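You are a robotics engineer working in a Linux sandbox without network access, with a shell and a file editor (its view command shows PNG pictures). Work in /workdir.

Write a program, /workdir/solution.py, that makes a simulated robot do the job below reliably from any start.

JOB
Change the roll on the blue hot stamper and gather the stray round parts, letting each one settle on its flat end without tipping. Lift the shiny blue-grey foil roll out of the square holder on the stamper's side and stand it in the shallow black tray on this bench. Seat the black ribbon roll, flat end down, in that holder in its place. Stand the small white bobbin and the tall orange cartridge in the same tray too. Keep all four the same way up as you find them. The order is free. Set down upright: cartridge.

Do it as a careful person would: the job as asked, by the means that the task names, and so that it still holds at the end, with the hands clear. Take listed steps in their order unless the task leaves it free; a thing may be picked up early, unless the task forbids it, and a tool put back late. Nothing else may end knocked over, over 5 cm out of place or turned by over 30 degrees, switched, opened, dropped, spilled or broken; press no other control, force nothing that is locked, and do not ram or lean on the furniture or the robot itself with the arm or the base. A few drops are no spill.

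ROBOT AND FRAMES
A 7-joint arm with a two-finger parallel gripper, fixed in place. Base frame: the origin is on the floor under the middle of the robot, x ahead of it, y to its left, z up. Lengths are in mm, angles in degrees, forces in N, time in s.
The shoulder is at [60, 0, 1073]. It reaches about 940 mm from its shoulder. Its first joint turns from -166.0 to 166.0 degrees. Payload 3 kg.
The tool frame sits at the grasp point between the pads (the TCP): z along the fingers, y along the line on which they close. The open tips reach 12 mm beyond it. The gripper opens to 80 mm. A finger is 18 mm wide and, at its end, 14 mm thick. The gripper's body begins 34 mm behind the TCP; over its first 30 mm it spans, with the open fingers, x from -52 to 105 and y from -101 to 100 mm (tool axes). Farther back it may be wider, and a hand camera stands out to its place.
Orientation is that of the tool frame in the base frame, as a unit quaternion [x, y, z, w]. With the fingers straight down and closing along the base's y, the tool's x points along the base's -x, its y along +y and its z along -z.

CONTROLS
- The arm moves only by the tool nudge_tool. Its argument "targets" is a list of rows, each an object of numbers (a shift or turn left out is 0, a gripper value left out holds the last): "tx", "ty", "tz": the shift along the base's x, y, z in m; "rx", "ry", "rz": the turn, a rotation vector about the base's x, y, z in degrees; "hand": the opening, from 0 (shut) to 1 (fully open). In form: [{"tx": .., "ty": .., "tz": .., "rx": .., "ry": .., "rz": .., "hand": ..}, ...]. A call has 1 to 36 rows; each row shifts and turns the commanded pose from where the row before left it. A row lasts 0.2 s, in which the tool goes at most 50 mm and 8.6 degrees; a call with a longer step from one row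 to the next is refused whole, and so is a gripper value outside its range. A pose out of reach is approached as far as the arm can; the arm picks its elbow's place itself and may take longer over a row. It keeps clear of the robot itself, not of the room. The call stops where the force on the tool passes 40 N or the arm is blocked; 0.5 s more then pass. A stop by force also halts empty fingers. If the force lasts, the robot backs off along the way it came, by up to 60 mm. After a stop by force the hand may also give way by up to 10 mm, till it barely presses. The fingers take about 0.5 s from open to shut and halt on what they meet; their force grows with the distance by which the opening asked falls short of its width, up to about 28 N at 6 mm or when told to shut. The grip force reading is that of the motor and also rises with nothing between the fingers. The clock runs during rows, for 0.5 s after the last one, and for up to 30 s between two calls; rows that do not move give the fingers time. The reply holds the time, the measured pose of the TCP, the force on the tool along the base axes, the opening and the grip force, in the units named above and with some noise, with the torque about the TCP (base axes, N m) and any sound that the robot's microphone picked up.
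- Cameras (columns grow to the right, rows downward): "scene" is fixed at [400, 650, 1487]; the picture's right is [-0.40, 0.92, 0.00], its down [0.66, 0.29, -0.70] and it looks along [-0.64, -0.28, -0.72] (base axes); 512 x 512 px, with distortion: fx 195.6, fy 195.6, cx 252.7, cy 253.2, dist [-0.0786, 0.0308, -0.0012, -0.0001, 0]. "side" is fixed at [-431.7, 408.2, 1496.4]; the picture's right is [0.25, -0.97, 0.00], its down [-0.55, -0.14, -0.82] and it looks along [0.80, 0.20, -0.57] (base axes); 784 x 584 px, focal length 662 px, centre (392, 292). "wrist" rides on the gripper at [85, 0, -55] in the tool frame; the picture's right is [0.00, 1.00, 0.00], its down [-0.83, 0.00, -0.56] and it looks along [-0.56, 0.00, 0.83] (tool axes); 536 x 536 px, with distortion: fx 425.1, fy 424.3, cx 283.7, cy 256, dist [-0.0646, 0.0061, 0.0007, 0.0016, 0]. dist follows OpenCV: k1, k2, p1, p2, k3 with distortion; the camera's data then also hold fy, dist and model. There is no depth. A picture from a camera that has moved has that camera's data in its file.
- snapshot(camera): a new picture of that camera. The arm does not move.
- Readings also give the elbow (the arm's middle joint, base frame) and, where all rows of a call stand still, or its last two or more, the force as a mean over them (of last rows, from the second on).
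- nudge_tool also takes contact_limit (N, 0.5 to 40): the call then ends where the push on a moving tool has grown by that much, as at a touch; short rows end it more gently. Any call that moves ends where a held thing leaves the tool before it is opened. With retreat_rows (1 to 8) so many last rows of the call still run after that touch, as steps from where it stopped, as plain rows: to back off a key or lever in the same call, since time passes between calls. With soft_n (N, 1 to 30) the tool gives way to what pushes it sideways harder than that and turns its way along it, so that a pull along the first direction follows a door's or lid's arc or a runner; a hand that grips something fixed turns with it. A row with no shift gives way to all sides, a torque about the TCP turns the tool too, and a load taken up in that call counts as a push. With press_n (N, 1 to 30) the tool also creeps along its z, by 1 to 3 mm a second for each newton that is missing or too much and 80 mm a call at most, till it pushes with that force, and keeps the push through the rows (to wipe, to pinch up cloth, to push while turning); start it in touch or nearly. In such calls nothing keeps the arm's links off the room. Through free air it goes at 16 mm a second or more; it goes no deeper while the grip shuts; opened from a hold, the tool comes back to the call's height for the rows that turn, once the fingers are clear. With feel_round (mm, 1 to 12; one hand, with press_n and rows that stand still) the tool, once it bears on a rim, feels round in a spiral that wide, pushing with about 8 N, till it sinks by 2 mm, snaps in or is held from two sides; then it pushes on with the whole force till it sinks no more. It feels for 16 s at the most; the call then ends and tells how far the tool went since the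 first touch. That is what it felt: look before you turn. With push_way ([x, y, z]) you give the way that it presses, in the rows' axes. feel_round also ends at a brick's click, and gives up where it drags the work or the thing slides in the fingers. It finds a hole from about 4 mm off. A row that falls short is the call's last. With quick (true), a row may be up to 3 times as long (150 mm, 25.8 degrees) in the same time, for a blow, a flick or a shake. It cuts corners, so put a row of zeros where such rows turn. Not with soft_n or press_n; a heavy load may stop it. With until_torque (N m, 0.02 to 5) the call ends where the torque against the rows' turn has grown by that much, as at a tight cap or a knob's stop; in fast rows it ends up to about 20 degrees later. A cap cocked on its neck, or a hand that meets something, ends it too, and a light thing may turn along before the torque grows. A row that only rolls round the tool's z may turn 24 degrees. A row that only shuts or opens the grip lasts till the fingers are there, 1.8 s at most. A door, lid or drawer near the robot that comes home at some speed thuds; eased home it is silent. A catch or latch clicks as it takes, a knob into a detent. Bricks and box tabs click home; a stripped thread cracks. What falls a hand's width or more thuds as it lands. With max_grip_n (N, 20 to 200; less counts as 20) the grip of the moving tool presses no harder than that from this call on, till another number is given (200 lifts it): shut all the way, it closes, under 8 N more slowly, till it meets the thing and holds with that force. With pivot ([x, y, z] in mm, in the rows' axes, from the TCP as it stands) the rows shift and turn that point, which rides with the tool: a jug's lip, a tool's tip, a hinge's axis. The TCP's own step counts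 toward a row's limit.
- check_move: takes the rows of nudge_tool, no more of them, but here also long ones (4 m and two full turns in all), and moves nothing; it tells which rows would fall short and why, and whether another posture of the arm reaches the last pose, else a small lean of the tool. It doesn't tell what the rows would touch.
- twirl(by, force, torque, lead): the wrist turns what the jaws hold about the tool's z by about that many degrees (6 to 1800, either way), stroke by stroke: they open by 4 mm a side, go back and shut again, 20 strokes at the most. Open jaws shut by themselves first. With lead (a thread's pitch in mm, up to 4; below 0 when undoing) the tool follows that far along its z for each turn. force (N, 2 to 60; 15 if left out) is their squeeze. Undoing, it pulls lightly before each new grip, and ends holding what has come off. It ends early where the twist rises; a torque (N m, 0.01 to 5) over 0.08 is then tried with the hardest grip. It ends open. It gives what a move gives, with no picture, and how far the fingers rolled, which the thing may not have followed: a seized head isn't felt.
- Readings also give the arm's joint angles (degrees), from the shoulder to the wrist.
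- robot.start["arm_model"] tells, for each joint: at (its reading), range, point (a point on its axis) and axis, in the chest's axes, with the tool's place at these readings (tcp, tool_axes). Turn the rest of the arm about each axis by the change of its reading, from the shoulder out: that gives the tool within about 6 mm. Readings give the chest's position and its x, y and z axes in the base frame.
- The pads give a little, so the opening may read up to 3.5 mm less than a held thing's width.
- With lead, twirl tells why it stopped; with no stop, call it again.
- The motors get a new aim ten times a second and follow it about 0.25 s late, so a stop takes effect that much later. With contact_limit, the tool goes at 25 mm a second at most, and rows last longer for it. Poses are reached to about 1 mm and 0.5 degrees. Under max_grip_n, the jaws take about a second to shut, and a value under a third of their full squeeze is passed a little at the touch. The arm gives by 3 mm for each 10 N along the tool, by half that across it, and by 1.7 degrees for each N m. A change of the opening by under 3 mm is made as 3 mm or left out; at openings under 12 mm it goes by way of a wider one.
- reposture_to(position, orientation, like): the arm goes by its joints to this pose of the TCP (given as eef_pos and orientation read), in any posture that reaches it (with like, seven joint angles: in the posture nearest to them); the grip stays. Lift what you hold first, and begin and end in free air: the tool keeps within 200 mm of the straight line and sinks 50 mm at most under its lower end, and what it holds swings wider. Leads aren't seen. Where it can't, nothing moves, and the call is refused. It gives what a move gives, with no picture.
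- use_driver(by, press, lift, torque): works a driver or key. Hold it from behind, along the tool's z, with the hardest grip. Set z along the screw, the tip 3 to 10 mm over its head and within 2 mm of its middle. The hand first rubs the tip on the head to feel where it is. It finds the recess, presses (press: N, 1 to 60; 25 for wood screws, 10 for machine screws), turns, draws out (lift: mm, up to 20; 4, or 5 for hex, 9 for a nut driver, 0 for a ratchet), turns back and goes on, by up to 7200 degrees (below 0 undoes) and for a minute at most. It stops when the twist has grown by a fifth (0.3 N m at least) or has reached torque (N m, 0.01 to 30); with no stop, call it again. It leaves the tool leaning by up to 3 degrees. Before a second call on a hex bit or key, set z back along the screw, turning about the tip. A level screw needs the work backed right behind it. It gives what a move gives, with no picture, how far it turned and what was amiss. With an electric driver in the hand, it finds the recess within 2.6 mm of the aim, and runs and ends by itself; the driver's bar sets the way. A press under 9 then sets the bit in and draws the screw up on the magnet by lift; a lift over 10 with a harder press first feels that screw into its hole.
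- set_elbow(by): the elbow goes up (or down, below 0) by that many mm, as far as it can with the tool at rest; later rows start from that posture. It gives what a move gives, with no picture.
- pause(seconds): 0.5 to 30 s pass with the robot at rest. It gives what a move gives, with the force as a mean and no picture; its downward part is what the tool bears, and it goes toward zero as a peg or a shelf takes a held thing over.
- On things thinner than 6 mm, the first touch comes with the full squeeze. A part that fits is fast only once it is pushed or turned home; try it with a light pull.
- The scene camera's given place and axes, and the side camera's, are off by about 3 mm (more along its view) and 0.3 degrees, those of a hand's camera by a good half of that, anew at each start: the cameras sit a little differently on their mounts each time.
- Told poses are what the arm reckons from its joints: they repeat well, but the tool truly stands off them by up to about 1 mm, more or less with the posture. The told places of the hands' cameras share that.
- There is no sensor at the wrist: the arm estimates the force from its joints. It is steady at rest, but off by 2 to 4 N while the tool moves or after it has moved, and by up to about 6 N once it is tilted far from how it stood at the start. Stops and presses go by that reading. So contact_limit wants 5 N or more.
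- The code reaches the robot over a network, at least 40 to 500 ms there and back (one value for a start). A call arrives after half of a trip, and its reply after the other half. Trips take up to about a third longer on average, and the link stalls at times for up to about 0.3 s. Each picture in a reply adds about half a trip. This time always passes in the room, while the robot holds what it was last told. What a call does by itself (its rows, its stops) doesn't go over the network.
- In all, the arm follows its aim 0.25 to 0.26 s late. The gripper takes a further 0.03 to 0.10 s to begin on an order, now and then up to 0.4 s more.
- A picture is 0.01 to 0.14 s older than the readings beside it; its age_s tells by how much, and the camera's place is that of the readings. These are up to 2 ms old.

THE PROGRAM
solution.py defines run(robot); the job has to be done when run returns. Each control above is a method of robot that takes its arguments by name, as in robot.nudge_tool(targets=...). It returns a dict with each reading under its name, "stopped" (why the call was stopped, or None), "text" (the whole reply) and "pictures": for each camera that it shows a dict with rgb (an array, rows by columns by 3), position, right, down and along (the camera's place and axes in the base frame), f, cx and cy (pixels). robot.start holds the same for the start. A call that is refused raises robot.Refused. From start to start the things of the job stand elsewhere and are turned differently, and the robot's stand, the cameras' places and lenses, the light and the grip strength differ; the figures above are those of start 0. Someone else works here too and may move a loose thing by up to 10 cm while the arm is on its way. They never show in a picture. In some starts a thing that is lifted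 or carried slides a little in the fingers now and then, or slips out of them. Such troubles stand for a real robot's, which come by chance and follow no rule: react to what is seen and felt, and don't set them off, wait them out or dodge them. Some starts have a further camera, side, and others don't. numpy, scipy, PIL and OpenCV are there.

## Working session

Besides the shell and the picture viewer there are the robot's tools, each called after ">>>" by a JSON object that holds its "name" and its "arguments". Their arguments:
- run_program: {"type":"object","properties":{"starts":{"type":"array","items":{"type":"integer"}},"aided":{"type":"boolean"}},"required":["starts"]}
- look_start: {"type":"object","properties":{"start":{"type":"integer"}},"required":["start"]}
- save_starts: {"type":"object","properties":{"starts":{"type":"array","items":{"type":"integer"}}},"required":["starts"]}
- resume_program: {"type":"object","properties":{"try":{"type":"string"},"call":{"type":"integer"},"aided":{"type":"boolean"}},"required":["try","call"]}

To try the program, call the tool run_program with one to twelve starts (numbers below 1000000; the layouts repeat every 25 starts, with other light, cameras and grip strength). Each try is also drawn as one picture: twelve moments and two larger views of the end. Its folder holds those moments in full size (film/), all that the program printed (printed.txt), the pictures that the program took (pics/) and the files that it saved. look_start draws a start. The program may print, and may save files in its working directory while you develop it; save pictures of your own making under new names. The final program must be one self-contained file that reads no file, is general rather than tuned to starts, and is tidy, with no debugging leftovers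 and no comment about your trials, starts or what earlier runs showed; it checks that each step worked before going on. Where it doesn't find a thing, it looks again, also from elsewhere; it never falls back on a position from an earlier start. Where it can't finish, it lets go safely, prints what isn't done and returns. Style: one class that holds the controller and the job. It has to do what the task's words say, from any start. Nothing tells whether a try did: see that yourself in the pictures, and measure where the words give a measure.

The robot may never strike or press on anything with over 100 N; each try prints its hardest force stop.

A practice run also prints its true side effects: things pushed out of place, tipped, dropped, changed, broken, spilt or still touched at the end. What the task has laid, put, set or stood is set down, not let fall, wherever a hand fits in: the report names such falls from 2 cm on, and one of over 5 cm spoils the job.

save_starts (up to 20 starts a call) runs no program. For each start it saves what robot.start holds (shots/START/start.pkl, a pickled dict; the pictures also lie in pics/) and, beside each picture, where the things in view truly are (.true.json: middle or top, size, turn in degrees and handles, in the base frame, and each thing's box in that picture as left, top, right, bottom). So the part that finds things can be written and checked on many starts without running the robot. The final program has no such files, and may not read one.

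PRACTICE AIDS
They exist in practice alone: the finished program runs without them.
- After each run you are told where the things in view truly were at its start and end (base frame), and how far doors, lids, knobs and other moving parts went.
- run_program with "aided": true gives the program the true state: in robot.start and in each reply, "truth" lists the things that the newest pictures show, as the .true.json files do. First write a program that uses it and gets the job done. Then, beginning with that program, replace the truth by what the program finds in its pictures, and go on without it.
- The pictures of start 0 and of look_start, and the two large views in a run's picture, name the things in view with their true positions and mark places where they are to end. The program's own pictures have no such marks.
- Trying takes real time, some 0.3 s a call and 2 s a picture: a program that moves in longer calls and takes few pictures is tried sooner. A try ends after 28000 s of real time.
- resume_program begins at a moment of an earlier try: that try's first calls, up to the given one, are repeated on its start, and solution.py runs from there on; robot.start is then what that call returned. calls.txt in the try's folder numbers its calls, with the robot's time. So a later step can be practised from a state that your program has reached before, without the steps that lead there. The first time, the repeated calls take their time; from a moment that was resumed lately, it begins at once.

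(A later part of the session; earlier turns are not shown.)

```bash
cd /workdir && cat src/b_plan.py
```

```text
    # ------------------------------------------------------------------ arm model

    def to_cell(self, points):
        return (np.asarray(points, float) - self.cell_origin) @ self.cell_axes

    def to_tray(self, points):
        return (points[..., :2] - self.tray[:2]) @ turn_z(self.tray[2])[:2, :2]

    def joints(self):
        return np.array(self.reading["joint angles"], float)

    def tool_rotation(self):
        return self.cell_axes.T @ Rotation.from_quat(self.reading["orientation"]).as_matrix()

    def pose(self):
        """The measured tool pose."""
        axes = self.tool_rotation()
        azimuth = np.arctan2(axes[0, 1], -axes[1, 1])
        lean = np.arctan2(-axes[2, 0], -axes[2, 2])
        return np.r_[self.to_cell(self.reading["eef_pos"]), np.degrees([azimuth, lean])]

    def link_frames(self, joints):
        """Frames of the seven links and the tool, for a batch of postures."""
        frame = np.eye(4)
        frame[:3, :3], frame[:3, 3] = self.cell_axes.T, self.to_cell(self.shoulder)
        frames = np.empty((len(joints), 8, 4, 4))
        for i, (a, d, alpha, sign, offset) in enumerate(JOINTS):
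            angle = np.radians(sign * joints[:, i] + offset)
            c, s = np.cos(angle), np.sin(angle)
            ca, sa = np.cos(np.radians(alpha)), np.sin(np.radians(alpha))
            step = np.zeros((len(joints), 4, 4))
            step[:, 0, 0], step[:, 1, 0], step[:, 2, 0] = c, s * ca, s * sa
            step[:, 0, 1], step[:, 1, 1], step[:, 2, 1] = -s, c * ca, c * sa
            step[:, :, 2], step[:, :, 3] = (0, -sa, ca, 0), (a, -sa * d, ca * d, 1)
            frames[:, i] = frame = frame @ step
        tool = np.eye(4)
        tool[:3, :3], tool[2, 3] = turn_z(FLANGE_TO_TOOL[0]), FLANGE_TO_TOOL[1]
        frames[:, 7] = frame @ tool
        return frames

    @staticmethod
    def jacobian(frames):
        axes = frames[:, :7, :3, 2] * np.array([row[3] for row in JOINTS])[:, None]
        arms = (frames[:, 7:, :3, 3] - frames[:, :7, :3, 3]) / 1000
        return np.concatenate([np.cross(axes, arms), axes], -1).swapaxes(1, 2)

    def follow(self, joints, path):
        """Postures and frames that the arm, moving its joints least, takes along paths."""
        frames = self.link_frames(joints)
        goals = tool_axes(path)
        all_joints, all_frames = [], []
        for t in range(path.shape[1]):
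            turn = np.cross(frames[:, 7, :3, :3], goals[:, t], axis=1).sum(-1) / 2
            error = np.concatenate([(path[:, t, :3] - frames[:, 7, :3, 3]) / 1000, turn], -1)
            jac = self.jacobian(frames)
            gram = jac @ jac.swapaxes(1, 2) + 2e-5 * np.eye(6)
            step = np.degrees(jac.swapaxes(1, 2) @ np.linalg.solve(gram, error[..., None]))[..., 0]
            joints = joints + step / np.maximum(1, np.abs(step).max(1, keepdims=True) / 20)
            frames = self.link_frames(joints)
            all_joints.append(joints)
            all_frames.append(frames)
        return np.stack(all_joints, 1), np.stack(all_frames, 1)

    # ------------------------------------------------------------------ clearance

    @staticmethod
    def furniture():
        left_hose = [(2 * MACHINE_MIDDLE - x1, 2 * MACHINE_MIDDLE - x0, *rest)
                     for x0, x1, *rest in HOSE]
        machines = [np.add(box, (x, x, y, y, 0, 0))
                    for x, y in MACHINE_PLACES for box in (*MACHINE, *HOSE, *left_hose)]
        return [BENCH, HOLDER, *machines]

    def distance_field(self):
        """Signed distance from the furniture on a grid."""
        grid = np.ix_(*[np.arange(a, b, FIELD_STEP, dtype=np.float32)
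                        for a, b in zip(FIELD_ORIGIN, FIELD_END)])
        field = np.float32(np.inf)
        for box in np.array([*self.furniture(), *SURROUNDINGS], np.float32):
            gaps = [np.maximum(box[2 * i] - g, g - box[2 * i + 1]) for i, g in enumerate(grid)]
            outside = np.sqrt(sum(np.maximum(gap, 0) ** 2 for gap in gaps))
            inside = np.minimum(np.maximum(np.maximum(gaps[0], gaps[1]), gaps[2]), 0)
            field = np.minimum(field, outside + inside)
        return field

    def room_distance(self, points, ignore):
        """Distance of points from the furniture, the tray's walls and the other parts."""
        shape, points = points.shape[:-1], points.reshape(-1, 3)
        cells = ((points - FIELD_ORIGIN) / FIELD_STEP).T
        distance = ndimage.map_coordinates(self.field, cells, order=1, mode="nearest")
        near = np.flatnonzero(points[:, 2] < TRAY_TOP + 120)
        if self.tray is not None:
            gap = np.abs(self.to_tray(points[near])) - (TRAY_HALF - TRAY_WALL / 2)
            rim = np.hypot(*np.maximum(gap, 0).T) - np.minimum(gap.max(-1), 0) - TRAY_WALL / 2
            wall = np.hypot(np.maximum(rim, 0), np.maximum(points[near, 2] - TRAY_TOP, 0))
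            distance[near] = np.minimum(distance[near], wall)
        for name, (middle, _) in self.parts.items():
            if name != ignore:
                near = np.flatnonzero(points[:, 2] < middle[2] + 170)
                distance[near] = np.minimum(distance[near], self.part_distance(name, points[near]))
        return distance.reshape(shape)

    def part_distance(self, name, points):
        middle, axis = self.parts[name]
        offset = points - middle
        along = offset @ axis
        across = np.sqrt(np.maximum((offset ** 2).sum(-1) - along ** 2, 0))
        gap = np.stack([across - PARTS[name].radius, abs(along) - PARTS[name].height / 2])
        return np.hypot(*np.maximum(gap, 0)) + np.minimum(gap.max(0), 0)

    def body_distance(self, points):
        """Distance of points from the robot's own column, mast and plate."""
        points = points @ self.cell_axes.T.astype(np.float32) + self.cell_origin.astype(np.float32)
        distance = box_distance(points, BODY_PLATE)
        for x, y, low, high, radius in BODY_CAPSULES:
            rise = points[..., 2] - np.clip(points[..., 2], low, high)
            gap = np.sqrt((points[..., 0] - x) ** 2 + (points[..., 1] - y) ** 2 + rise ** 2)
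            distance = np.minimum(distance, gap - radius)
        return distance

    def load_spheres(self, name, hold):
        """Spheres in the tool frame that wrap a part held like this."""
        part, (middle, axis) = PARTS[name], hold
        levels = np.linspace(-1, 1, 2 + int(part.height // 50)) * (part.height / 2 - 7)
        points = self.circles([(part.radius - 7, level) for level in levels], 8)[0]
        return np.c_[middle + points @ self.part_frames(axis), np.full(len(points), 9.0)]

    def slack(self, frames, hand):
        """Room left beyond its margin for each sphere of the arm, the hand and the load."""
        fingers = [(x, side * (y + hand.opening / 2), z, radius)
                   for x, y, z, radius in FINGER_SPHERES for side in (1, -1)]
        groups = [(link, spheres, LINK_MARGIN) for link, spheres in LINK_SPHERES.items()]
        groups += [(7, HAND_SPHERES, HAND_MARGIN), (7, fingers, FINGER_MARGIN)]
        if hand.load is not None:
            groups.append((7, hand.load[:, None], LOAD_MARGIN))
        points, reach = [], []
        for link, spheres, margin in groups:
            frame, spheres = frames[:, :, link].astype(np.float32), np.array(spheres, np.float32)
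            points.append(spheres[..., :3] @ frame[..., :3, :3].swapaxes(-1, -2)
                          + frame[..., None, :3, 3])
            reach.append(spheres[..., 3].reshape(-1, spheres.shape[-2])[0] + self.caution * margin)
        points = np.concatenate(points, 2)
        distance = self.room_distance(points, hand.ignore)
        wrist = sum(len(LINK_SPHERES[link]) for link in (2, 3, 4)) - 2
        distance[..., wrist:] = np.minimum(distance[..., wrist:],
                                           self.body_distance(points[:, :, wrist:]))
        return distance - np.concatenate(reach)

    @staticmethod
    def bench_room(points):
        """How far points are, seen from above, from the machines and the bench's front edge."""
        level = points * (1, 1, 0) + BENCH_Z * UP
        to_bases = [box_distance(level - (x, y, 0), (*MACHINE[0][:4], 0, 2000))
                    for x, y in MACHINE_PLACES]
        return np.min([*to_bases, level[..., 1] - BENCH[2]], 0)

    def fall_risk(self, tool, hand):
        """How badly a load would fall from these tool frames: least from low over bare bench."""
        points = hand.load[:, None, :, :3] @ tool[..., :3, :3].swapaxes(-1, -2)
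        points += tool[..., None, :3, 3]
        height = points[..., 2].min(2) - hand.load[0, 0, 3] - TRAY_FLOOR
        high = 1 - np.exp(-np.maximum(height - HOVER, 0) / 35)
        middles = points.mean(2).reshape(-1, 3)
        room = np.minimum(self.bench_room(middles), self.gaps(hand.ignore, middles[:, :2]) + 25)
        if self.tray is not None:
            room = np.minimum(room, (np.abs(self.to_tray(middles)) - TRAY_HALF).max(1) + 15)
        return high + (0.2 + high) * np.clip((80 - room) / 50, 0, 1).reshape(high.shape)

    # ------------------------------------------------------------------ planning

    def rate(self, joints, poses, steps, hand, leaving=False):
        """Costs and last postures of ways through tool poses; infinite where one is not safe.

        A way that is leaving a tight place may begin inside the margins if it gains room.
        """
        share = np.arange(1, steps + 1)[:, None] / steps
        path = poses[:, :-1, None] * (1 - share) + poses[:, 1:, None] * share
        path = np.concatenate([poses[:, :1], path.reshape(len(poses), -1, 5)], 1)
        postures, frames = self.follow(joints, path)
        moves = np.abs(np.diff(path, axis=1, prepend=path[:, :1]))
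        moves = np.linalg.norm(moves[..., :3], axis=-1) + 2 * moves[..., 3:].sum(-1)
        travel = np.cumsum(moves, 1)[..., None]
        slack = self.slack(frames, hand)
        play = np.minimum(postures - self.limits[0], self.limits[1] - postures)
        play -= 5 * self.caution - 2
        play[..., 3] = np.minimum(play[..., 3], postures[..., 3] - LEAST_ELBOW_BEND)
        leaving = np.reshape(leaving, (-1, 1, 1))
        slack += leaving * np.maximum(0, 1 - slack[:, :1] - 0.1 * travel)
        play += leaving * np.maximum(0, 1 - play[:, :1] - 0.01 * travel)
        crowding = np.exp(-np.clip(slack, 0, 100) / 8).sum(-1)
        strain = np.exp(-np.clip(play, 0, 100) / 6).sum(-1)
        turns = np.abs(np.diff(postures, axis=1, prepend=postures[:, :1]))
        whip = (turns.max(-1) / (moves + 2)).max(1)
        cost = (((crowding + 2 * strain) * moves).sum(1) / 100 + travel[:, -1, 0] / 400
                + turns.sum((1, 2)) / 250 + 6 * np.maximum(whip - 0.7, 0))
        if hand.load is not None:
            cost += (self.fall_risk(frames[:, :, 7], hand) * moves).sum(1) / 40
        missed = np.linalg.norm(frames[:, :, 7, :3, 3] - path[..., :3], axis=-1) - 0.2 * moves
        safe = (slack.min((1, 2)) >= 0) & (play.min((1, 2)) >= 0) & (missed.max(1) < 2) & (whip < 2)
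        return np.where(safe, cost, np.inf), postures[:, -1]

    def bearing(self, poses):
        """Direction from the shoulder to the wrist."""
        offset = backed_off(poses, FLANGE_TO_TOOL[1])[..., :2] - self.to_cell(self.shoulder)[:2]
        return np.degrees(np.arctan2(offset[..., 1], offset[..., 0]))

    def plain_postures(self, poses):
        """Elbow-up postures that reach tool poses."""
        bearing = self.bearing(poses)
        joints = np.tile([0.0, -10, 0, 115, 0, 75, 0], (len(poses), 1))
        joints[:, 0] = wrap(bearing + np.degrees(np.arctan2(*self.cell_axes[1::-1, 0])))
        joints[:, 6] = bearing + 180 - poses[:, 3]
        home = np.c_[self.link_frames(joints)[:, 7, :3, 3], poses[:, 3], np.zeros(len(poses))]
        share = np.minimum(np.arange(1, 13) / 9, 1)[:, None]
        joints = self.follow(joints, home[:, None] * (1 - share) + poses[:, None] * share)[0][:, -1]
        roll_middle = self.limits[:, 6].mean()
        joints[:, 6] = roll_middle + wrap(joints[:, 6] - roll_middle)
        return joints

    def rate_ends(self, ends, hand):
        """Costs of the short ways with which a move may end, gone through in a plain posture."""
        return self.rate(self.plain_postures(ends[:, 0]), ends, 4, hand)[0]

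    def favourites(self, costs, count):
        """Indices drawn at random with a liking for low costs."""
        spread = self.random.choice((0.7, 2.0, 6.0), (count, 1))
        return np.argmin(costs - spread * self.random.gumbel(size=(count, len(costs))), 1)

    def unwound(self, ends, poses, joints):
        """The ends with azimuths to which the wrist can turn from these poses."""
        turn = wrap(ends[:, 0, 3] - poses[:, 3])
        roll = joints[:, 6] + wrap(self.bearing(ends[:, 0]) - self.bearing(poses)) - turn
        roll += self.random.normal(0, 25, len(roll)) - self.limits[:, 6].mean()
        ends = ends.copy()
        ends[..., 3] += (poses[:, 3] + turn + 360 * np.round(roll / 360) - ends[:, 0, 3])[:, None]
        return ends

    def detours(self, poses, goals, loaded):
        """Random poses between poses and goals, drawn toward the open space over the bench."""
        count = len(poses)
        share = np.clip(self.random.uniform(-0.3, 1.3, (count, 5)), 0, 1)
        share[:, 1] = share[:, 0]
        via = poses + (goals - poses) * share
        hub = self.random.normal((185, -200, 930), (70, 120, 100), (count, 3))
        boldness = self.random.random((count, 1))
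        via[:, :3] += (hub - via[:, :3]) * boldness * self.random.random((count, 3))
        via[:, 2] += self.random.uniform(0, 50, count)
        if loaded:
            low = np.minimum(poses[:, 2], goals[:, 2]) + self.random.uniform(0, 12, count)
            via[::3, 2] = low[::3]
        else:
            via[:, 4] *= 1 - boldness[:, 0] * self.random.random(count)
        return via

    def search(self, starts, ends, end_costs, hand, last_hand, rounds=(3, 9), count=120):
        """Safe ways from the starts through the ends, cheapest first, found by growing a tree.

        end_costs has one row a start, and hand.load one entry a start. last_hand is the hand
        on the stretches of an end.
        """
        if not np.isfinite(end_costs).any():
            return []
        tree = [Way(way.cost, way.poses[-1:], way.joints, i, None) for i, way in enumerate(starts)]
        least, found = end_costs.min(1), []
        for done in range(rounds[1]):
            if found and done >= rounds[0]:
                break
            depth = np.array([len(way.poses) for way in tree])
            rank = np.array([way.cost + least[way.start] for way in tree])
            branches = [tree[i] for i in self.favourites(rank - 1.5 * np.minimum(depth, done + 1),
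                                                         2 * count)]
            roots = np.array([way.start for way in branches])
            picks = np.empty(2 * count, int)
            for root in np.unique(roots):
                picks[roots == root] = self.favourites(end_costs[root], (roots == root).sum())
            poses = np.array([way.poses[-1] for way in branches])
            joints = np.array([way.joints for way in branches])
            goals = self.unwound(ends[picks], poses, joints)
            targets = goals[:, 0].copy()
            targets[count:] = self.detours(poses[count:], targets[count:], hand.load is not None)
            each = hand if hand.load is None else hand._replace(load=hand.load[roots])
            costs, joints = self.rate(joints, np.stack([poses, targets], 1), 16, each,
                                      [len(way.poses) == 1 for way in branches])
            costs += [way.cost + 0.3 for way in branches]
            arrived = np.flatnonzero(np.isfinite(costs[:count]))
            if len(arrived):
                last_costs, joints[arrived] = self.rate(joints[arrived], goals[arrived], 5, last_hand)
                costs[arrived] += last_costs + end_costs[roots[arrived], picks[arrived]]
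            for i in np.flatnonzero(np.isfinite(costs)):
                onward = goals[i] if i < count else targets[i:i + 1]
                way = Way(costs[i], np.vstack([branches[i].poses, onward]), joints[i],
                          roots[i], picks[i])
                (found if i < count else tree).append(way)
        return sorted(found, key=lambda way: way.cost)

    def polish(self, way, hand, last_hand, count=60):
        """The way to set a load down, made cheaper by moving its free poses about."""
        free, end = way.poses[:-2], way.poses[-3:]
        while len(free) < 4:
            i = np.linalg.norm(np.diff(free[:, :3], axis=0), axis=1).argmax()
            free = np.insert(free, i + 1, (free[i] + free[i + 1]) / 2, 0)
        for size in np.geomspace(1, 0.15, 12):
            trials = np.repeat(free[None], count, 0)
            shape = trials[1:, 1:-1].shape
            trials[1:, 1:-1] += (size * self.random.normal(0, (45, 45, 35, 12, 2), shape)
                                 * (self.random.random(shape) < 0.4))
            costs, joints = self.rate(np.tile(self.joints(), (count, 1)), trials, 14, hand, True)
            costs += self.rate(joints, np.repeat(end[None], count, 0), 3, last_hand)[0]
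            free = trials[costs.argmin()]
        return way._replace(poses=np.vstack([free, end[1:]]))

    def here(self):
        return Way(0.0, self.pose()[None], self.joints(), 0, None)

    def is_clear(self, poses, hands):
        """Whether the way from here through the poses is safe, checked in fine steps."""
        joints, pose = self.joints()[None], self.pose()
        for i, (goal, hand) in enumerate(zip(poses, hands)):
            move = np.abs(goal - pose)
            steps = int(np.linalg.norm(move[:3]) / 5 + move[3:].sum() / 2) + 1
            cost, joints = self.rate(joints, np.array([[pose, goal]]), steps, hand, i == 0)
            if not np.isfinite(cost[0]):
                return False
            pose = goal
        return True

    def first_clear(self, ways, ends, hand, last_hand):
        """The first of the ways that stands a fine check."""
        last = ends.shape[1] - 1
        for way in ways[:12]:
            if self.is_clear(way.poses[1:], [hand] * (len(way.poses) - 1 - last) + [last_hand] * last):
                return way
        raise Setback("no clear way")

    def plan(self, ends, end_costs, hand, last_hand):
        """The best safe way from here through one of the ends."""
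        ways = self.search([self.here()], ends, end_costs[None], hand, last_hand)
        return self.first_clear(ways, ends, hand, last_hand)

    # ------------------------------------------------------------------ grasps and places

    def fits_in_tray(self, name, point, margin=0.0):
        return (np.abs(self.to_tray(point)) < TRAY_HALF - PARTS[name].radius - margin).all()

    def gaps(self, name, points):
        """Room between the part, if it stood at these points, and the other parts."""
        gaps = np.full(len(points), 200.0)
        for other, (middle, _) in self.parts.items():
            if other != name and middle[2] < HOLDER[4]:
                level = np.c_[points, np.full(len(points), middle[2])]
                gaps = np.minimum(gaps, self.part_distance(other, level) - PARTS[name].radius)
        return gaps

    def spots(self, name, place):
        """Points where the part may be set down, and what each costs.

        The place is the holder, the tray, the bench, or side: lying on the bench.
        """
        if place == "holder":
            return np.array([[*self.holder, HOLDER_FLOOR]]), np.zeros(1)
        if place != "tray":
            points = np.array([(x, y) for x in range(120, 260, 30) for y in range(-260, 120, 30)])
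            tray_gap = (np.abs(self.to_tray(points)) - TRAY_HALF).max(1) - PARTS[name].radius
            gaps = np.minimum(self.gaps(name, points), tray_gap)
            gaps -= PARTS[name].height / 3 * (place == "side")
            away = np.linalg.norm(points - self.parts[name][0][:2], axis=1)
            costs = 9 * np.exp(-gaps / 40) + np.abs(points[:, 0] - 180) / 40 + 4 * np.exp(-away / 30)
            best = [i for i in np.argsort(costs)[:12] if gaps[i] > 15]
            return np.c_[points, np.full(len(points), BENCH_Z)][best], costs[best]
        grid = np.array([(x, y) for x in (-1, 0, 1) for y in (-1, -0.4, 0.4, 1)])
        local = grid * (TRAY_HALF - TRAY_WALL - PARTS[name].radius - 12)
        points = self.tray[:2] + local @ turn_z(self.tray[2])[:2, :2].T
        gaps = self.gaps(name, points)
        waiting = sum(other != name and GOALS[other] == "tray" for other in self.pending())
        costs = 6.0 * waiting * (1 - np.abs(grid)).sum(1) + 4 * np.exp(-gaps / 20)
        good = (gaps > 10) & (points[:, 1] > BENCH[2] + 20)
        return np.c_[points, np.full(len(points), TRAY_FLOOR)][good], costs[good]

    def stand_off(self):
        return max(self.caution, 0.55) * STAND_OFF

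    @staticmethod
    def releasing(name):
        return Hand(2 * PARTS[name].radius + 12, name)

    @staticmethod
    def reaching(name):
        return Hand(min(2 * PARTS[name].radius + 22, FULL_OPEN), name)

    def carrying(self, name, holds):
        return Hand(2 * PARTS[name].radius, name,
                    np.array([self.load_spheres(name, hold) for hold in holds]))

    def hand_now(self):
        return self.carrying(self.held, [self.hold]) if self.held else Hand(self.reading["grip_width"])

    @staticmethod
    def hold_at(placing, pose):
        """A part's middle and axis in the tool frame of this pose, once the fingers have shut."""
        middle, axis = np.array([placing[0] - pose[:3], placing[1]]) @ tool_axes(pose) * (1, 0, 1)
        return middle, axis / np.linalg.norm(axis)

    def setting_down(self, name, place, hold, feet, azimuths):
        """Poses over, at and away from each foot point that set a held part down on it."""
        part, (middle, axis) = PARTS[name], hold
        lean, rise = np.degrees(np.arctan2(-axis[0], -axis[2])), part.height / 2
        if place == "side":
            lean, rise = lean - np.copysign(90, lean), part.radius
        poses = np.array([[*foot, azimuth, lean] for foot in feet for azimuth in azimuths])
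        poses = shifted(poses, rise * UP - tool_axes(poses) @ middle)
        away = shifted(backed_off(poses, 0.8 * self.stand_off()), 0.2 * self.stand_off() * UP)
        return np.stack([shifted(poses, HOVER * UP), poses, away], 1)

    def place_ends(self, name, place, hold):
        """Ways down onto a place and back out, their costs, and the foot points they aim at."""
        feet, spot_costs = self.spots(name, place)
        if not len(feet):
            raise Setback(f"no room for the {name}")
        azimuths = np.arange(0, 360, 5 if len(feet) == 1 else 20)
        ends = self.setting_down(name, place, hold, feet, azimuths)
        costs = self.rate_ends(ends, self.releasing(name)) + np.repeat(spot_costs, len(azimuths))
        if place == "side":
            toward_robot = -(tool_axes(ends[:, 1]) @ hold[1])[:, 1]
            costs[toward_robot < 0.8] = np.inf
        return ends, costs + (ends[:, 1, 4] / 42) ** 2, np.repeat(feet, len(azimuths), 0)

    def grasps(self, name, place):
        """Poses that take the part, and the lean at which each would hold it upright."""
        part, (middle, axis) = PARTS[name], self.parts[name]
        azimuths = np.degrees(np.arctan2(axis[1], axis[0])) + np.arange(0, 360, 10)
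        turns = [(azimuth, np.degrees(np.arctan2(ahead, rise)))
                 for azimuth, (ahead, aside, rise) in zip(azimuths, axis @ turn_z(azimuths))
                 if abs(aside) < 0.25]
        point, most = middle + 2 * (1 - axis[2]) * UP, 155
        if place != "side":
            point, most = point + (part.height / 2 - part.depth + 10 * (1 - self.caution)) * axis, 90
        options = np.array([[*point, azimuth, lean + turn, lean] for azimuth, turn in turns
                            for lean in range(-most, most + 1, 5) if abs(lean + turn) <= 65])
        return options[:, :5], options[:, 5]

    def plan_fetch(self, name, place):
        """A way to a grasp of the part from which it can also be carried to the place."""
        grasps, leans = self.grasps(name, place)
        ends = np.stack([backed_off(grasps, self.stand_off()), grasps,
                         shifted(grasps, max(self.caution, 0.6) * HOVER * UP)], 1)
        last_hand = self.reaching(name)
        hand = last_hand._replace(ignore=None)
        costs = self.rate_ends(ends, last_hand) + (grasps[:, 4] / 42) ** 2
        for pose in self.bad_grasps:
            apart = grasps - pose
            apart[:, 3] = wrap(apart[:, 3])
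            costs += 10 * np.exp(-(apart ** 2).sum(1) / 600)
        onward, onward_costs, onward_leans = [], [], []
        for lean in np.unique(leans[np.isfinite(costs)]):
            hold = self.hold_at(self.parts[name], grasps[leans == lean][0])
            place_ends, place_costs, _ = self.place_ends(name, place, hold)
            costs[leans == lean] += place_costs.min()
            onward.extend(place_ends)
            onward_costs.extend(place_costs)
            onward_leans.extend([lean] * len(place_costs))
        ways = self.search([self.here()], ends, costs[None], hand, last_hand)
        by_grasp = {way.end: way for way in reversed(ways)}
        ways = sorted(by_grasp.values(), key=lambda way: way.cost)[:40]
        if not ways:
            raise Setback(f"no way to the {name}")
        fitting = leans[[way.end for way in ways], None] == onward_leans
        holds = [self.hold_at(self.parts[name], way.poses[-2]) for way in ways]
        carries = self.search(ways, np.array(onward), np.where(fitting, onward_costs, np.inf),
                              self.carrying(name, holds), self.releasing(name))
        order = dict.fromkeys(carry.start for carry in carries)
        return self.first_clear([ways[i] for i in order], ends, hand, last_hand)

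    def plan_carry(self, name, place):
        """A way to set the held part down at the place, and the foot point it aims at."""
        ends, costs, feet = self.place_ends(name, place, self.hold)
        hand, last_hand = self.hand_now(), self.releasing(name)
        way = self.plan(ends, costs, hand, last_hand)
        way = self.first_clear([self.polish(way, hand, last_hand), way], ends, hand, last_hand)
        return way, feet[way.end]

    def plan_view(self, target, distance):
        """A way to a pose from which the hand's camera sees the target, from a new side if it can."""
        leans = self.pose()[4] + np.arange(-24, 25, 8) if self.held else np.arange(-50, 31, 8)
        poses = np.array([[0, 0, 0, azimuth, lean] for azimuth in range(0, 360, 15) for lean in leans
                          for _ in range(2)], float)
        axes = tool_axes(poses)
        along = axes @ CAMERA_AXES @ ((0, -0.26, 0.965) if self.held else UP)
        eyes = target - distance * along * np.resize((1.0, 0.8), len(poses))[:, None]
        poses[:, :3] = eyes - axes @ CAMERA_PLACE
        sight = target + (eyes - target)[:, None] * np.linspace(0.15, 1, 12)[:, None]
        ends, hand = np.stack([poses, poses], 1), self.hand_now()
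        last_hand = hand if self.held else Hand(FULL_OPEN)
        costs = (self.rate_ends(ends, last_hand) + 30 * (1 + along[:, 2]) + np.resize((0, 4), len(poses))
                 + 8 * np.exp(-self.room_distance(sight, self.held).min(1) / 20))
        for eye in self.vain_eyes:
            costs += 8 * np.exp(-np.linalg.norm(eyes - eye, axis=1) / 80)
        return self.plan(ends, costs, hand, last_hand).poses[:-1]

    def cautiously(self, planner, *groups):
        """The plan with the widest margins, and its arguments, from the first group that has one."""
        reason = Setback("nothing to plan")
        for choices in groups:
            for self.caution in CAUTIONS:
                for choice in choices:
                    try:
                        return planner(*choice), choice
                    except Setback as setback:
                        reason = setback
        raise reason

    def plan_elbow(self):
        """By how much the elbow can safely rise with the tool at rest."""
        joints, pose = self.joints()[None], self.pose()[None, None]
        hand = self.hand_now()
        frames = self.link_frames(joints)
        first = top = frames[0, 3, 2, 3]
        least = min(self.slack(frames[None], hand).min(), 0) - 0.5
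        for _ in range(120):
            idle = 2 * np.linalg.svd(self.jacobian(frames)[0])[2][-1]
            options, frames = self.follow(joints + [idle, -idle], np.repeat(pose, 2, 0))
            best = np.argmax(frames[:, 0, 3, 2, 3])
            joints, frames = options[best], frames[best]
            play = np.minimum(joints - self.limits[0], self.limits[1] - joints).min()
            if frames[0, 3, 2, 3] < top + 0.05 or play < 8 or self.slack(frames[None], hand).min() < least:
                break
            top = frames[0, 3, 2, 3]
        return top - first
```

```bash
cd /workdir && cat src/c_move.py src/d_see.py src/e_cell.py
```

```text
    # ------------------------------------------------------------------ motion

    def nudge(self, rows, **options):
        try:
            self.reading = self.robot.nudge_tool(targets=rows, **options)
        except self.robot.Refused as refusal:
            raise Setback(f"a move was refused: {refusal}") from refusal
        return self.reading["stopped"]

    def rows_through(self, poses):
        """Rows that lead from the measured pose through tool poses."""
        points = np.vstack([self.pose()[:3], poses[:, :3]]) @ self.cell_axes.T
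        axes = self.cell_axes @ np.concatenate([self.tool_rotation()[None], tool_axes(poses)])
        turns = Rotation.from_matrix(axes[1:] @ axes[:-1].swapaxes(1, 2)).as_rotvec(degrees=True)
        steps = np.c_[np.diff(points, axis=0) / 1000, turns]
        return [dict(zip(("tx", "ty", "tz", "rx", "ry", "rz"), step)) for step in steps.tolist()]

    def near_pose(self, like):
        """The measured pose, with its azimuth counted like that of another."""
        pose = self.pose()
        pose[3] = like[3] + wrap(pose[3] - like[3])
        return pose

    def travel(self, poses):
        """Go from the first of the poses through the others, starting and ending each leg gently."""
        step, turn = (18, 4) if self.held else (30, 6)
        for start, goal in zip(poses, poses[1:]):
            start = self.near_pose(start)
            move = goal - start
            count = 1.57 * max(np.linalg.norm(move[:3]) / step, np.hypot(*move[3:]) / turn) + 1
            pieces = int(count // 35) + 1
            share = (1 - np.cos(np.linspace(0, np.pi, int(count / pieces) + 2)[1:, None])) / 2
            for piece in range(pieces):
                stopped = self.nudge(self.rows_through(start + move * (piece + share) / pieces))
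                self.check_hold()
                if stopped:
                    raise Setback(f"the arm was stopped: {stopped}")
            miss = self.near_pose(goal) - goal
            if np.linalg.norm(miss[:3]) > 4 or np.abs(miss[3:]).max() > 3:
                raise Setback("the arm fell short")

    def creep(self, goal, step, limit):
        """Go straight to a near pose in rows of this length; tell whether a touch ended it."""
        start = self.near_pose(goal)
        count = min(int(np.linalg.norm(goal[:3] - start[:3]) / step) + 1, 36)
        return bool(self.nudge(self.rows_through(np.linspace(start, goal, count + 1)[1:]),
                               contact_limit=limit))

    def set_opening(self, width, **options):
        self.nudge([{"hand": min(width / FULL_OPEN, 1.0)}], **options)

    def check_hold(self):
        """Make sure that the part that is carried is still between the fingers."""
        if self.held and (self.reading["grip_width"] < 2 * PARTS[self.held].radius - 12
                          or "left the tool" in (self.reading.get("stopped") or "")):
            name, self.held = self.held, None
            under = self.pose()[:3] * (1, 1, 0)
            floor = HOLDER_FLOOR if np.linalg.norm(under) < HOLDER[1] else self.floor_under(under)
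            self.parts[name] = (under + (floor + PARTS[name].height / 2) * UP, UP)
            self.fallen.add(name)
            self.lose(name)
            self.unsure.update(PARTS, ["tray"])
            raise Setback(f"the {name} slipped out of the fingers")

    def raise_elbow(self):
        rise = self.plan_elbow()
        if rise > 8:
            self.reading = self.robot.set_elbow(by=float(rise))

    # ------------------------------------------------------------------ pictures

    @staticmethod
    def edge_maps(rgb):
        """Thin edges, as vectors at twice the angle of their normals, at several blurs."""
        tones = cv2.cvtColor(np.sqrt(rgb.astype(np.float32) / 255), cv2.COLOR_RGB2YCrCb)
        tones = cv2.GaussianBlur(tones * np.float32((1, 1.5, 1.5)), (0, 0), 1.1)
        gx, gy = (cv2.Sobel(tones, cv2.CV_32F, *order, scale=1 / 8) for order in ((1, 0), (0, 1)))
        vectors = np.stack([(gx * gx - gy * gy).sum(-1), 2 * (gx * gy).sum(-1)], -1)
        power = np.linalg.norm(vectors, axis=-1)
        angle = np.arctan2(vectors[..., 1], vectors[..., 0]) / 2
        rows, columns = np.indices(power.shape, np.float32)
        crest = np.ones(power.shape, bool)
        for side in (1, -1):
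            crest &= power >= cv2.remap(power, columns + side * np.cos(angle),
                                        rows + side * np.sin(angle), cv2.INTER_LINEAR)
        floor = 25 * np.quantile(power, 0.4) + 4e-5
        vectors *= (crest / (power + floor))[..., None]
        return [cv2.GaussianBlur(vectors, (0, 0), blur) * (2.5 * blur) for blur in BLURS]

    @staticmethod
    def colour_maps(rgb):
        """Where the picture has each of the colours that matter."""
        smooth = cv2.GaussianBlur(rgb, (0, 0), 0.8).astype(np.float32) / 255
        hue, saturation, value = cv2.split(cv2.cvtColor(smooth, cv2.COLOR_RGB2HSV))
        masks = {
            "green": (abs(hue - 155) < 25) & (saturation > 0.3) & (value > 0.12),
            "blue": (abs(hue - 220) < 20) & (saturation > 0.55) & (value > 0.12),
            "orange": (abs(hue - 40) < 22) & (saturation > 0.55) & (value > 0.15),
            "tan": (abs(hue - 30) < 22) & (saturation > 0.2) & (value > 0.15),
            "white": (saturation < 0.25) & (value > 0.35),
            "black": value * (1 + saturation) < 0.42,
        }
        return {colour: mask.astype(np.float32) for colour, mask in masks.items()}

    def make_view(self, picture, camera):
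        eye = np.array(picture["position"], float)
        axes = np.array([picture["right"], picture["down"], picture["along"]], float).T
        if camera == "wrist":
            eye, axes = eye + axes @ self.camera_shift, axes @ self.camera_turn
        lens = picture.get("dist")
        return View(eye, axes, np.array([picture["f"], picture.get("fy", picture["f"])]),
                    np.array([picture["cx"], picture["cy"]]),
                    np.zeros(5) if lens is None else np.array(lens, float),
                    self.edge_maps(picture["rgb"]), self.colour_maps(picture["rgb"]),
                    self.reading if camera == "wrist" else None)

    def snapshot(self, camera="wrist"):
        return self.make_view(self.robot.snapshot(camera=camera)["pictures"][camera], camera)

    def project(self, view, points):
        """Pixels of points; those behind the camera land far outside the picture."""
        local = ((points - self.to_cell(view.eye)) @ (self.cell_axes.T @ view.axes)).astype(np.float32)
        depth = np.maximum(local[..., 2], 1)
        x, y = local[..., 0] / depth, local[..., 1] / depth
        k1, k2, p1, p2, k3 = view.lens.tolist()
        r2 = np.minimum(x * x + y * y, 4)
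        gain = 1 + r2 * (k1 + r2 * (k2 + r2 * k3))
        bent = np.stack([x * gain + 2 * p1 * x * y + p2 * (r2 + 2 * x * x),
                         y * gain + 2 * p2 * x * y + p1 * (r2 + 2 * y * y)], -1)
        return np.where(r2[..., None] < 4, bent * view.focal + view.centre, -99).astype(np.float32)

    @staticmethod
    def lookup(image, pixels):
        """The picture's values at a two-dimensional array of pixels; zero outside it."""
        return cv2.remap(image, pixels, None, cv2.INTER_LINEAR)

    def edge_match(self, view, points, tangents, blur):
        """How well edges run through points along their tangents, from about -1 to 1.

        blur is the tolerance in mm.
        """
        pixels = self.project(view, points)
        dx, dy = np.moveaxis(self.project(view, points + tangents) - pixels, -1, 0)
        distance = np.linalg.norm(points.reshape(-1, 3)[::7] - self.to_cell(view.eye), axis=-1)
        wanted = blur * view.focal[0] / np.median(distance)
        found = self.lookup(view.edges[np.argmin(np.abs(np.log(wanted / np.array(BLURS))))], pixels)
        match = (found[..., 0] * (dy * dy - dx * dx) - found[..., 1] * 2 * dx * dy)
        return np.clip(match / (dx * dx + dy * dy + 1e-9), -0.5, 1.2)

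    def climb(self, score, start, spread, blur):
        """The parameters near start with the best score, searched from coarse to fine."""
        best, spread = np.array(start, float), np.array(spread, float)
        for stage, size in enumerate(0.6 ** np.arange(9)):
            count = 100 * len(best) * (1 if stage else 3)
            trials = best + size * spread * self.random.uniform(-1, 1, (count, len(best)))
            trials[0] = best
            order = np.argsort(-score(trials, blur * size))
            best = trials[order[:1 + min(stage, 5)]].mean(0)
        return best

    @staticmethod
    def dashes(segments, count):
        """Points and unit tangents spread over straight segments."""
        first, last = np.array(segments, float).swapaxes(0, 1)
        share = (np.arange(count)[:, None, None] + 0.5) / count
        tangents = (last - first) / np.linalg.norm(last - first, axis=1, keepdims=True)
        return (first + (last - first) * share).reshape(-1, 3), np.tile(tangents, (count, 1))

    def calibrate(self, view):
        """Find how the hand's camera sits on its mount from the seams of the finger pads."""
        seams = np.array(PAD_SEAMS) + (0, self.reading["grip_width"] / 2, 0)
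        points, tangents = self.dashes([*seams, *(seams * (1, -1, 1))], 14)
        points, tangents = (points - CAMERA_PLACE) @ CAMERA_AXES, tangents @ CAMERA_AXES
        axes, eye = self.cell_axes.T @ view.axes, self.to_cell(view.eye)

        def score(trials, blur):
            back = turn_z(trials[:, 3]) @ axes.T
            return self.edge_match(view, eye + (points - trials[:, None, :3]) @ back,
                                   tangents @ back, blur).mean(1)

        best = self.climb(score, np.zeros(4), (5, 5, 7, 0.4), 1.5)
        if score(best[None], 0.2)[0] < 0.4:
            return False
        self.camera_shift, self.camera_turn = best[:3], turn_z(best[3])
        return True

    @staticmethod
    def behind_boxes(eye, points, boxes):
        """Which points one of the boxes hides from the eye."""
        boxes = np.array(boxes, float)
        rays = (points - eye + 1e-6)[:, None]
        low, high = (boxes[:, ::2] - eye) / rays, (boxes[:, 1::2] - eye) / rays
        enter, leave = np.minimum(low, high).max(-1), np.maximum(low, high).min(-1)
        return ((enter < np.minimum(leave, 0.99)) & (leave > 0)).any(1)

    def behind_fingers(self, view, points):
        tool = self.cell_axes.T @ Rotation.from_quat(view.reading["orientation"]).as_matrix()
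        place, half = self.to_cell(view.reading["eef_pos"]), view.reading["grip_width"] / 2
        boxes = [(-10, 10, *sorted((side * (half + inner), side * (half + 26))), low, high)
                 for inner, low, high in ((-0.5, -7, 10.5), (7, -15, -7), (12, -35, -15))
                 for side in (1, -1)]
        return self.behind_boxes((self.to_cell(view.eye) - place) @ tool, (points - place) @ tool, boxes)

    def in_sight(self, view, points, ignore=None):
        """Which points are in the picture and not behind the furniture, the fingers or a thing."""
        eye = self.to_cell(view.eye)
        solids = [box for box in self.furniture() if box is not HOLDER]
        screens = [*np.add(solids, (3, -3) * 3), (*HOLDER[:5], HOLDER_FLOOR - 3),
                   *walls(HOLDER[1], HOLDER[3], HOLDER_WALL, *HOLDER[4:])]
        hidden = self.behind_boxes(eye, points, screens) | self.behind_fingers(view, points)
        if self.tray is not None and ignore != "tray":
            hidden |= self.behind_boxes(np.r_[self.to_tray(eye), eye[2]],
                                        np.c_[self.to_tray(points), points[:, 2]],
                                        walls(*TRAY_HALF, TRAY_WALL, BENCH_Z, TRAY_TOP))
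        for name, (middle, axis) in self.parts.items():
            if name != ignore and name not in self.missing:
                frame = self.part_frames(axis)
                hidden |= self.behind_drums(frame @ (eye - middle), (points - middle) @ frame.T,
                                            PARTS[name].drums)
        return self.in_picture(view, points[None])[0] & ~hidden

    # ------------------------------------------------------------------ finding the cell

    def in_picture(self, view, points):
        pixels = self.project(view, points)
        return ((pixels > 2) & (pixels < np.array(view.edges[0].shape[1::-1]) - 3)).all(-1)

    def cell_guesses(self, views):
        """Places and headings of the cell that suit the green bench and blue bases in view."""
        self.cell_origin, self.cell_axes = np.zeros(3), np.eye(3)
        step, reach, half = 10.0, 200, 85
        floor = np.stack(np.meshgrid(*[np.arange(-reach, reach + 1) * step] * 2, [0.0]), -1)[:, :, 0]
        greens = blues = 0
        for view in views:
            bench = floor + BENCH_Z * UP
            green, blue = (self.lookup(view.colours[colour], self.project(view, bench))
                           for colour in ("green", "blue"))
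            greens = greens + green - 0.3 * (self.in_picture(view, bench) - green - blue)
            blues = blues + self.lookup(view.colours["blue"], self.project(view, bench + 55 * UP))
        middle = np.array([np.mean(BENCH[:2]), np.mean(BENCH[2:4]), 0])
        patch = floor[reach - half:reach + half + 1, reach - half:reach + half + 1]
        guesses = []
        for heading in np.arange(0, 360, 4.0):
            points = patch @ turn_z(heading) + middle
            to_bench = box_distance(points + (BENCH_Z - 40) * UP, BENCH)
            on_base = sum(box_distance(points + (-x, -y, 760), MACHINE[0]) < 0 for x, y in MACHINE_PLACES)
            green = (to_bench < 0) * (2.0 - 2 * on_base) - (to_bench < 200)
            scores = sum(cv2.matchTemplate(seen.astype(np.float32), expected.astype(np.float32), cv2.TM_CCORR)
                         for seen, expected in ((greens, green), (blues, 0.5 * on_base)))
            row, column = np.unravel_index(scores.argmax(), scores.shape)
            origin = floor[row + half, column + half] - turn_z(heading) @ middle
            if ((self.shoulder - origin) @ turn_z(heading))[1] < BENCH[2]:
                guesses.append((scores.max(), origin, heading))
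        return sorted(guesses, key=lambda guess: -guess[0])

    def fit_cell(self, views, spread):
        """Move the cell frame onto the edges in these views; tell how well they then agree."""
        segments = [np.add(edge, (x, y, 0)) for x, y in MACHINE_PLACES for edge in MACHINE_EDGES]
        points, tangents = self.dashes(segments + BENCH_EDGES, 8)
        shown = [self.in_sight(view, points)
                 for view in views]
        lengthwise = np.concatenate([abs(tangents[mask, 0]) > 0.5 for mask in shown])
        if min(lengthwise.sum(), (~lengthwise).sum()) < 8:
            return 0.0
        pivot = np.concatenate([points[mask] for mask in shown]).mean(0)

        def agreement(trials, blur):
            turns = turn_z(-trials[:, 2])
            offsets = pivot + np.c_[trials[:, :2], np.zeros(len(trials))][:, None]
            match = np.hstack([self.edge_match(view, (points[mask] - pivot) @ turns + offsets,
                                               tangents[mask] @ turns, blur)
                               for view, mask in zip(views, shown) if mask.any()])
            return np.stack([match[:, lengthwise].mean(1), match[:, ~lengthwise].mean(1)])

        best = self.climb(lambda *args: agreement(*args).sum(0), np.zeros(3),
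                          (spread, spread, spread / 6), spread / 8)
        quality, turn = agreement(best[None], 1.0).min(), turn_z(best[2])
        self.cell_origin = self.cell_origin + self.cell_axes @ (pivot - turn @ pivot + (*best[:2], 0))
        self.cell_axes = self.cell_axes @ turn
        return quality

    def find_cell(self):
        """Find where the cell stands, first roughly from where the hand is, then from close by."""
        pictures, calibrated = self.robot.start["pictures"], False
        for turn in (35, -70, -35, None):
            calibrated = calibrated or self.calibrate(self.make_view(pictures["wrist"], "wrist"))
            views = [self.make_view(pictures[camera], camera) for camera in ("wrist", "scene")]
            guesses = self.cell_guesses(views)
            if guesses:
                _, self.cell_origin, heading = guesses[0]
                self.cell_axes = turn_z(heading)
                if self.fit_cell(views[:1], 25) > 0.4:
                    break
            if turn is None:
                raise Setback("the bench was not found")
            inward = (self.to_cell(self.shoulder) - self.pose()[:3]) * (1, 1, 0)
            self.creep(shifted(self.pose(), 30 * inward / np.linalg.norm(inward)), 5, 8)
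            self.nudge([{"rz": turn / 14}] * 14, contact_limit=8)
            pictures = {camera: self.robot.snapshot(camera=camera)["pictures"][camera]
                        for camera in ("wrist", "scene")}
        views = views[:1]
        for spot in (OVERVIEW, HOLDER_VIEW):
            view = self.view_from(*spot)
            if view:
                views.append(view)
                self.fit_cell(views, 8)
        self.parts["foil roll"] = ((HOLDER_FLOOR + PARTS["foil roll"].height / 2) * UP, UP)
        self.missing.discard("foil roll")
        for view in reversed(views):
            self.take_in(view)
```

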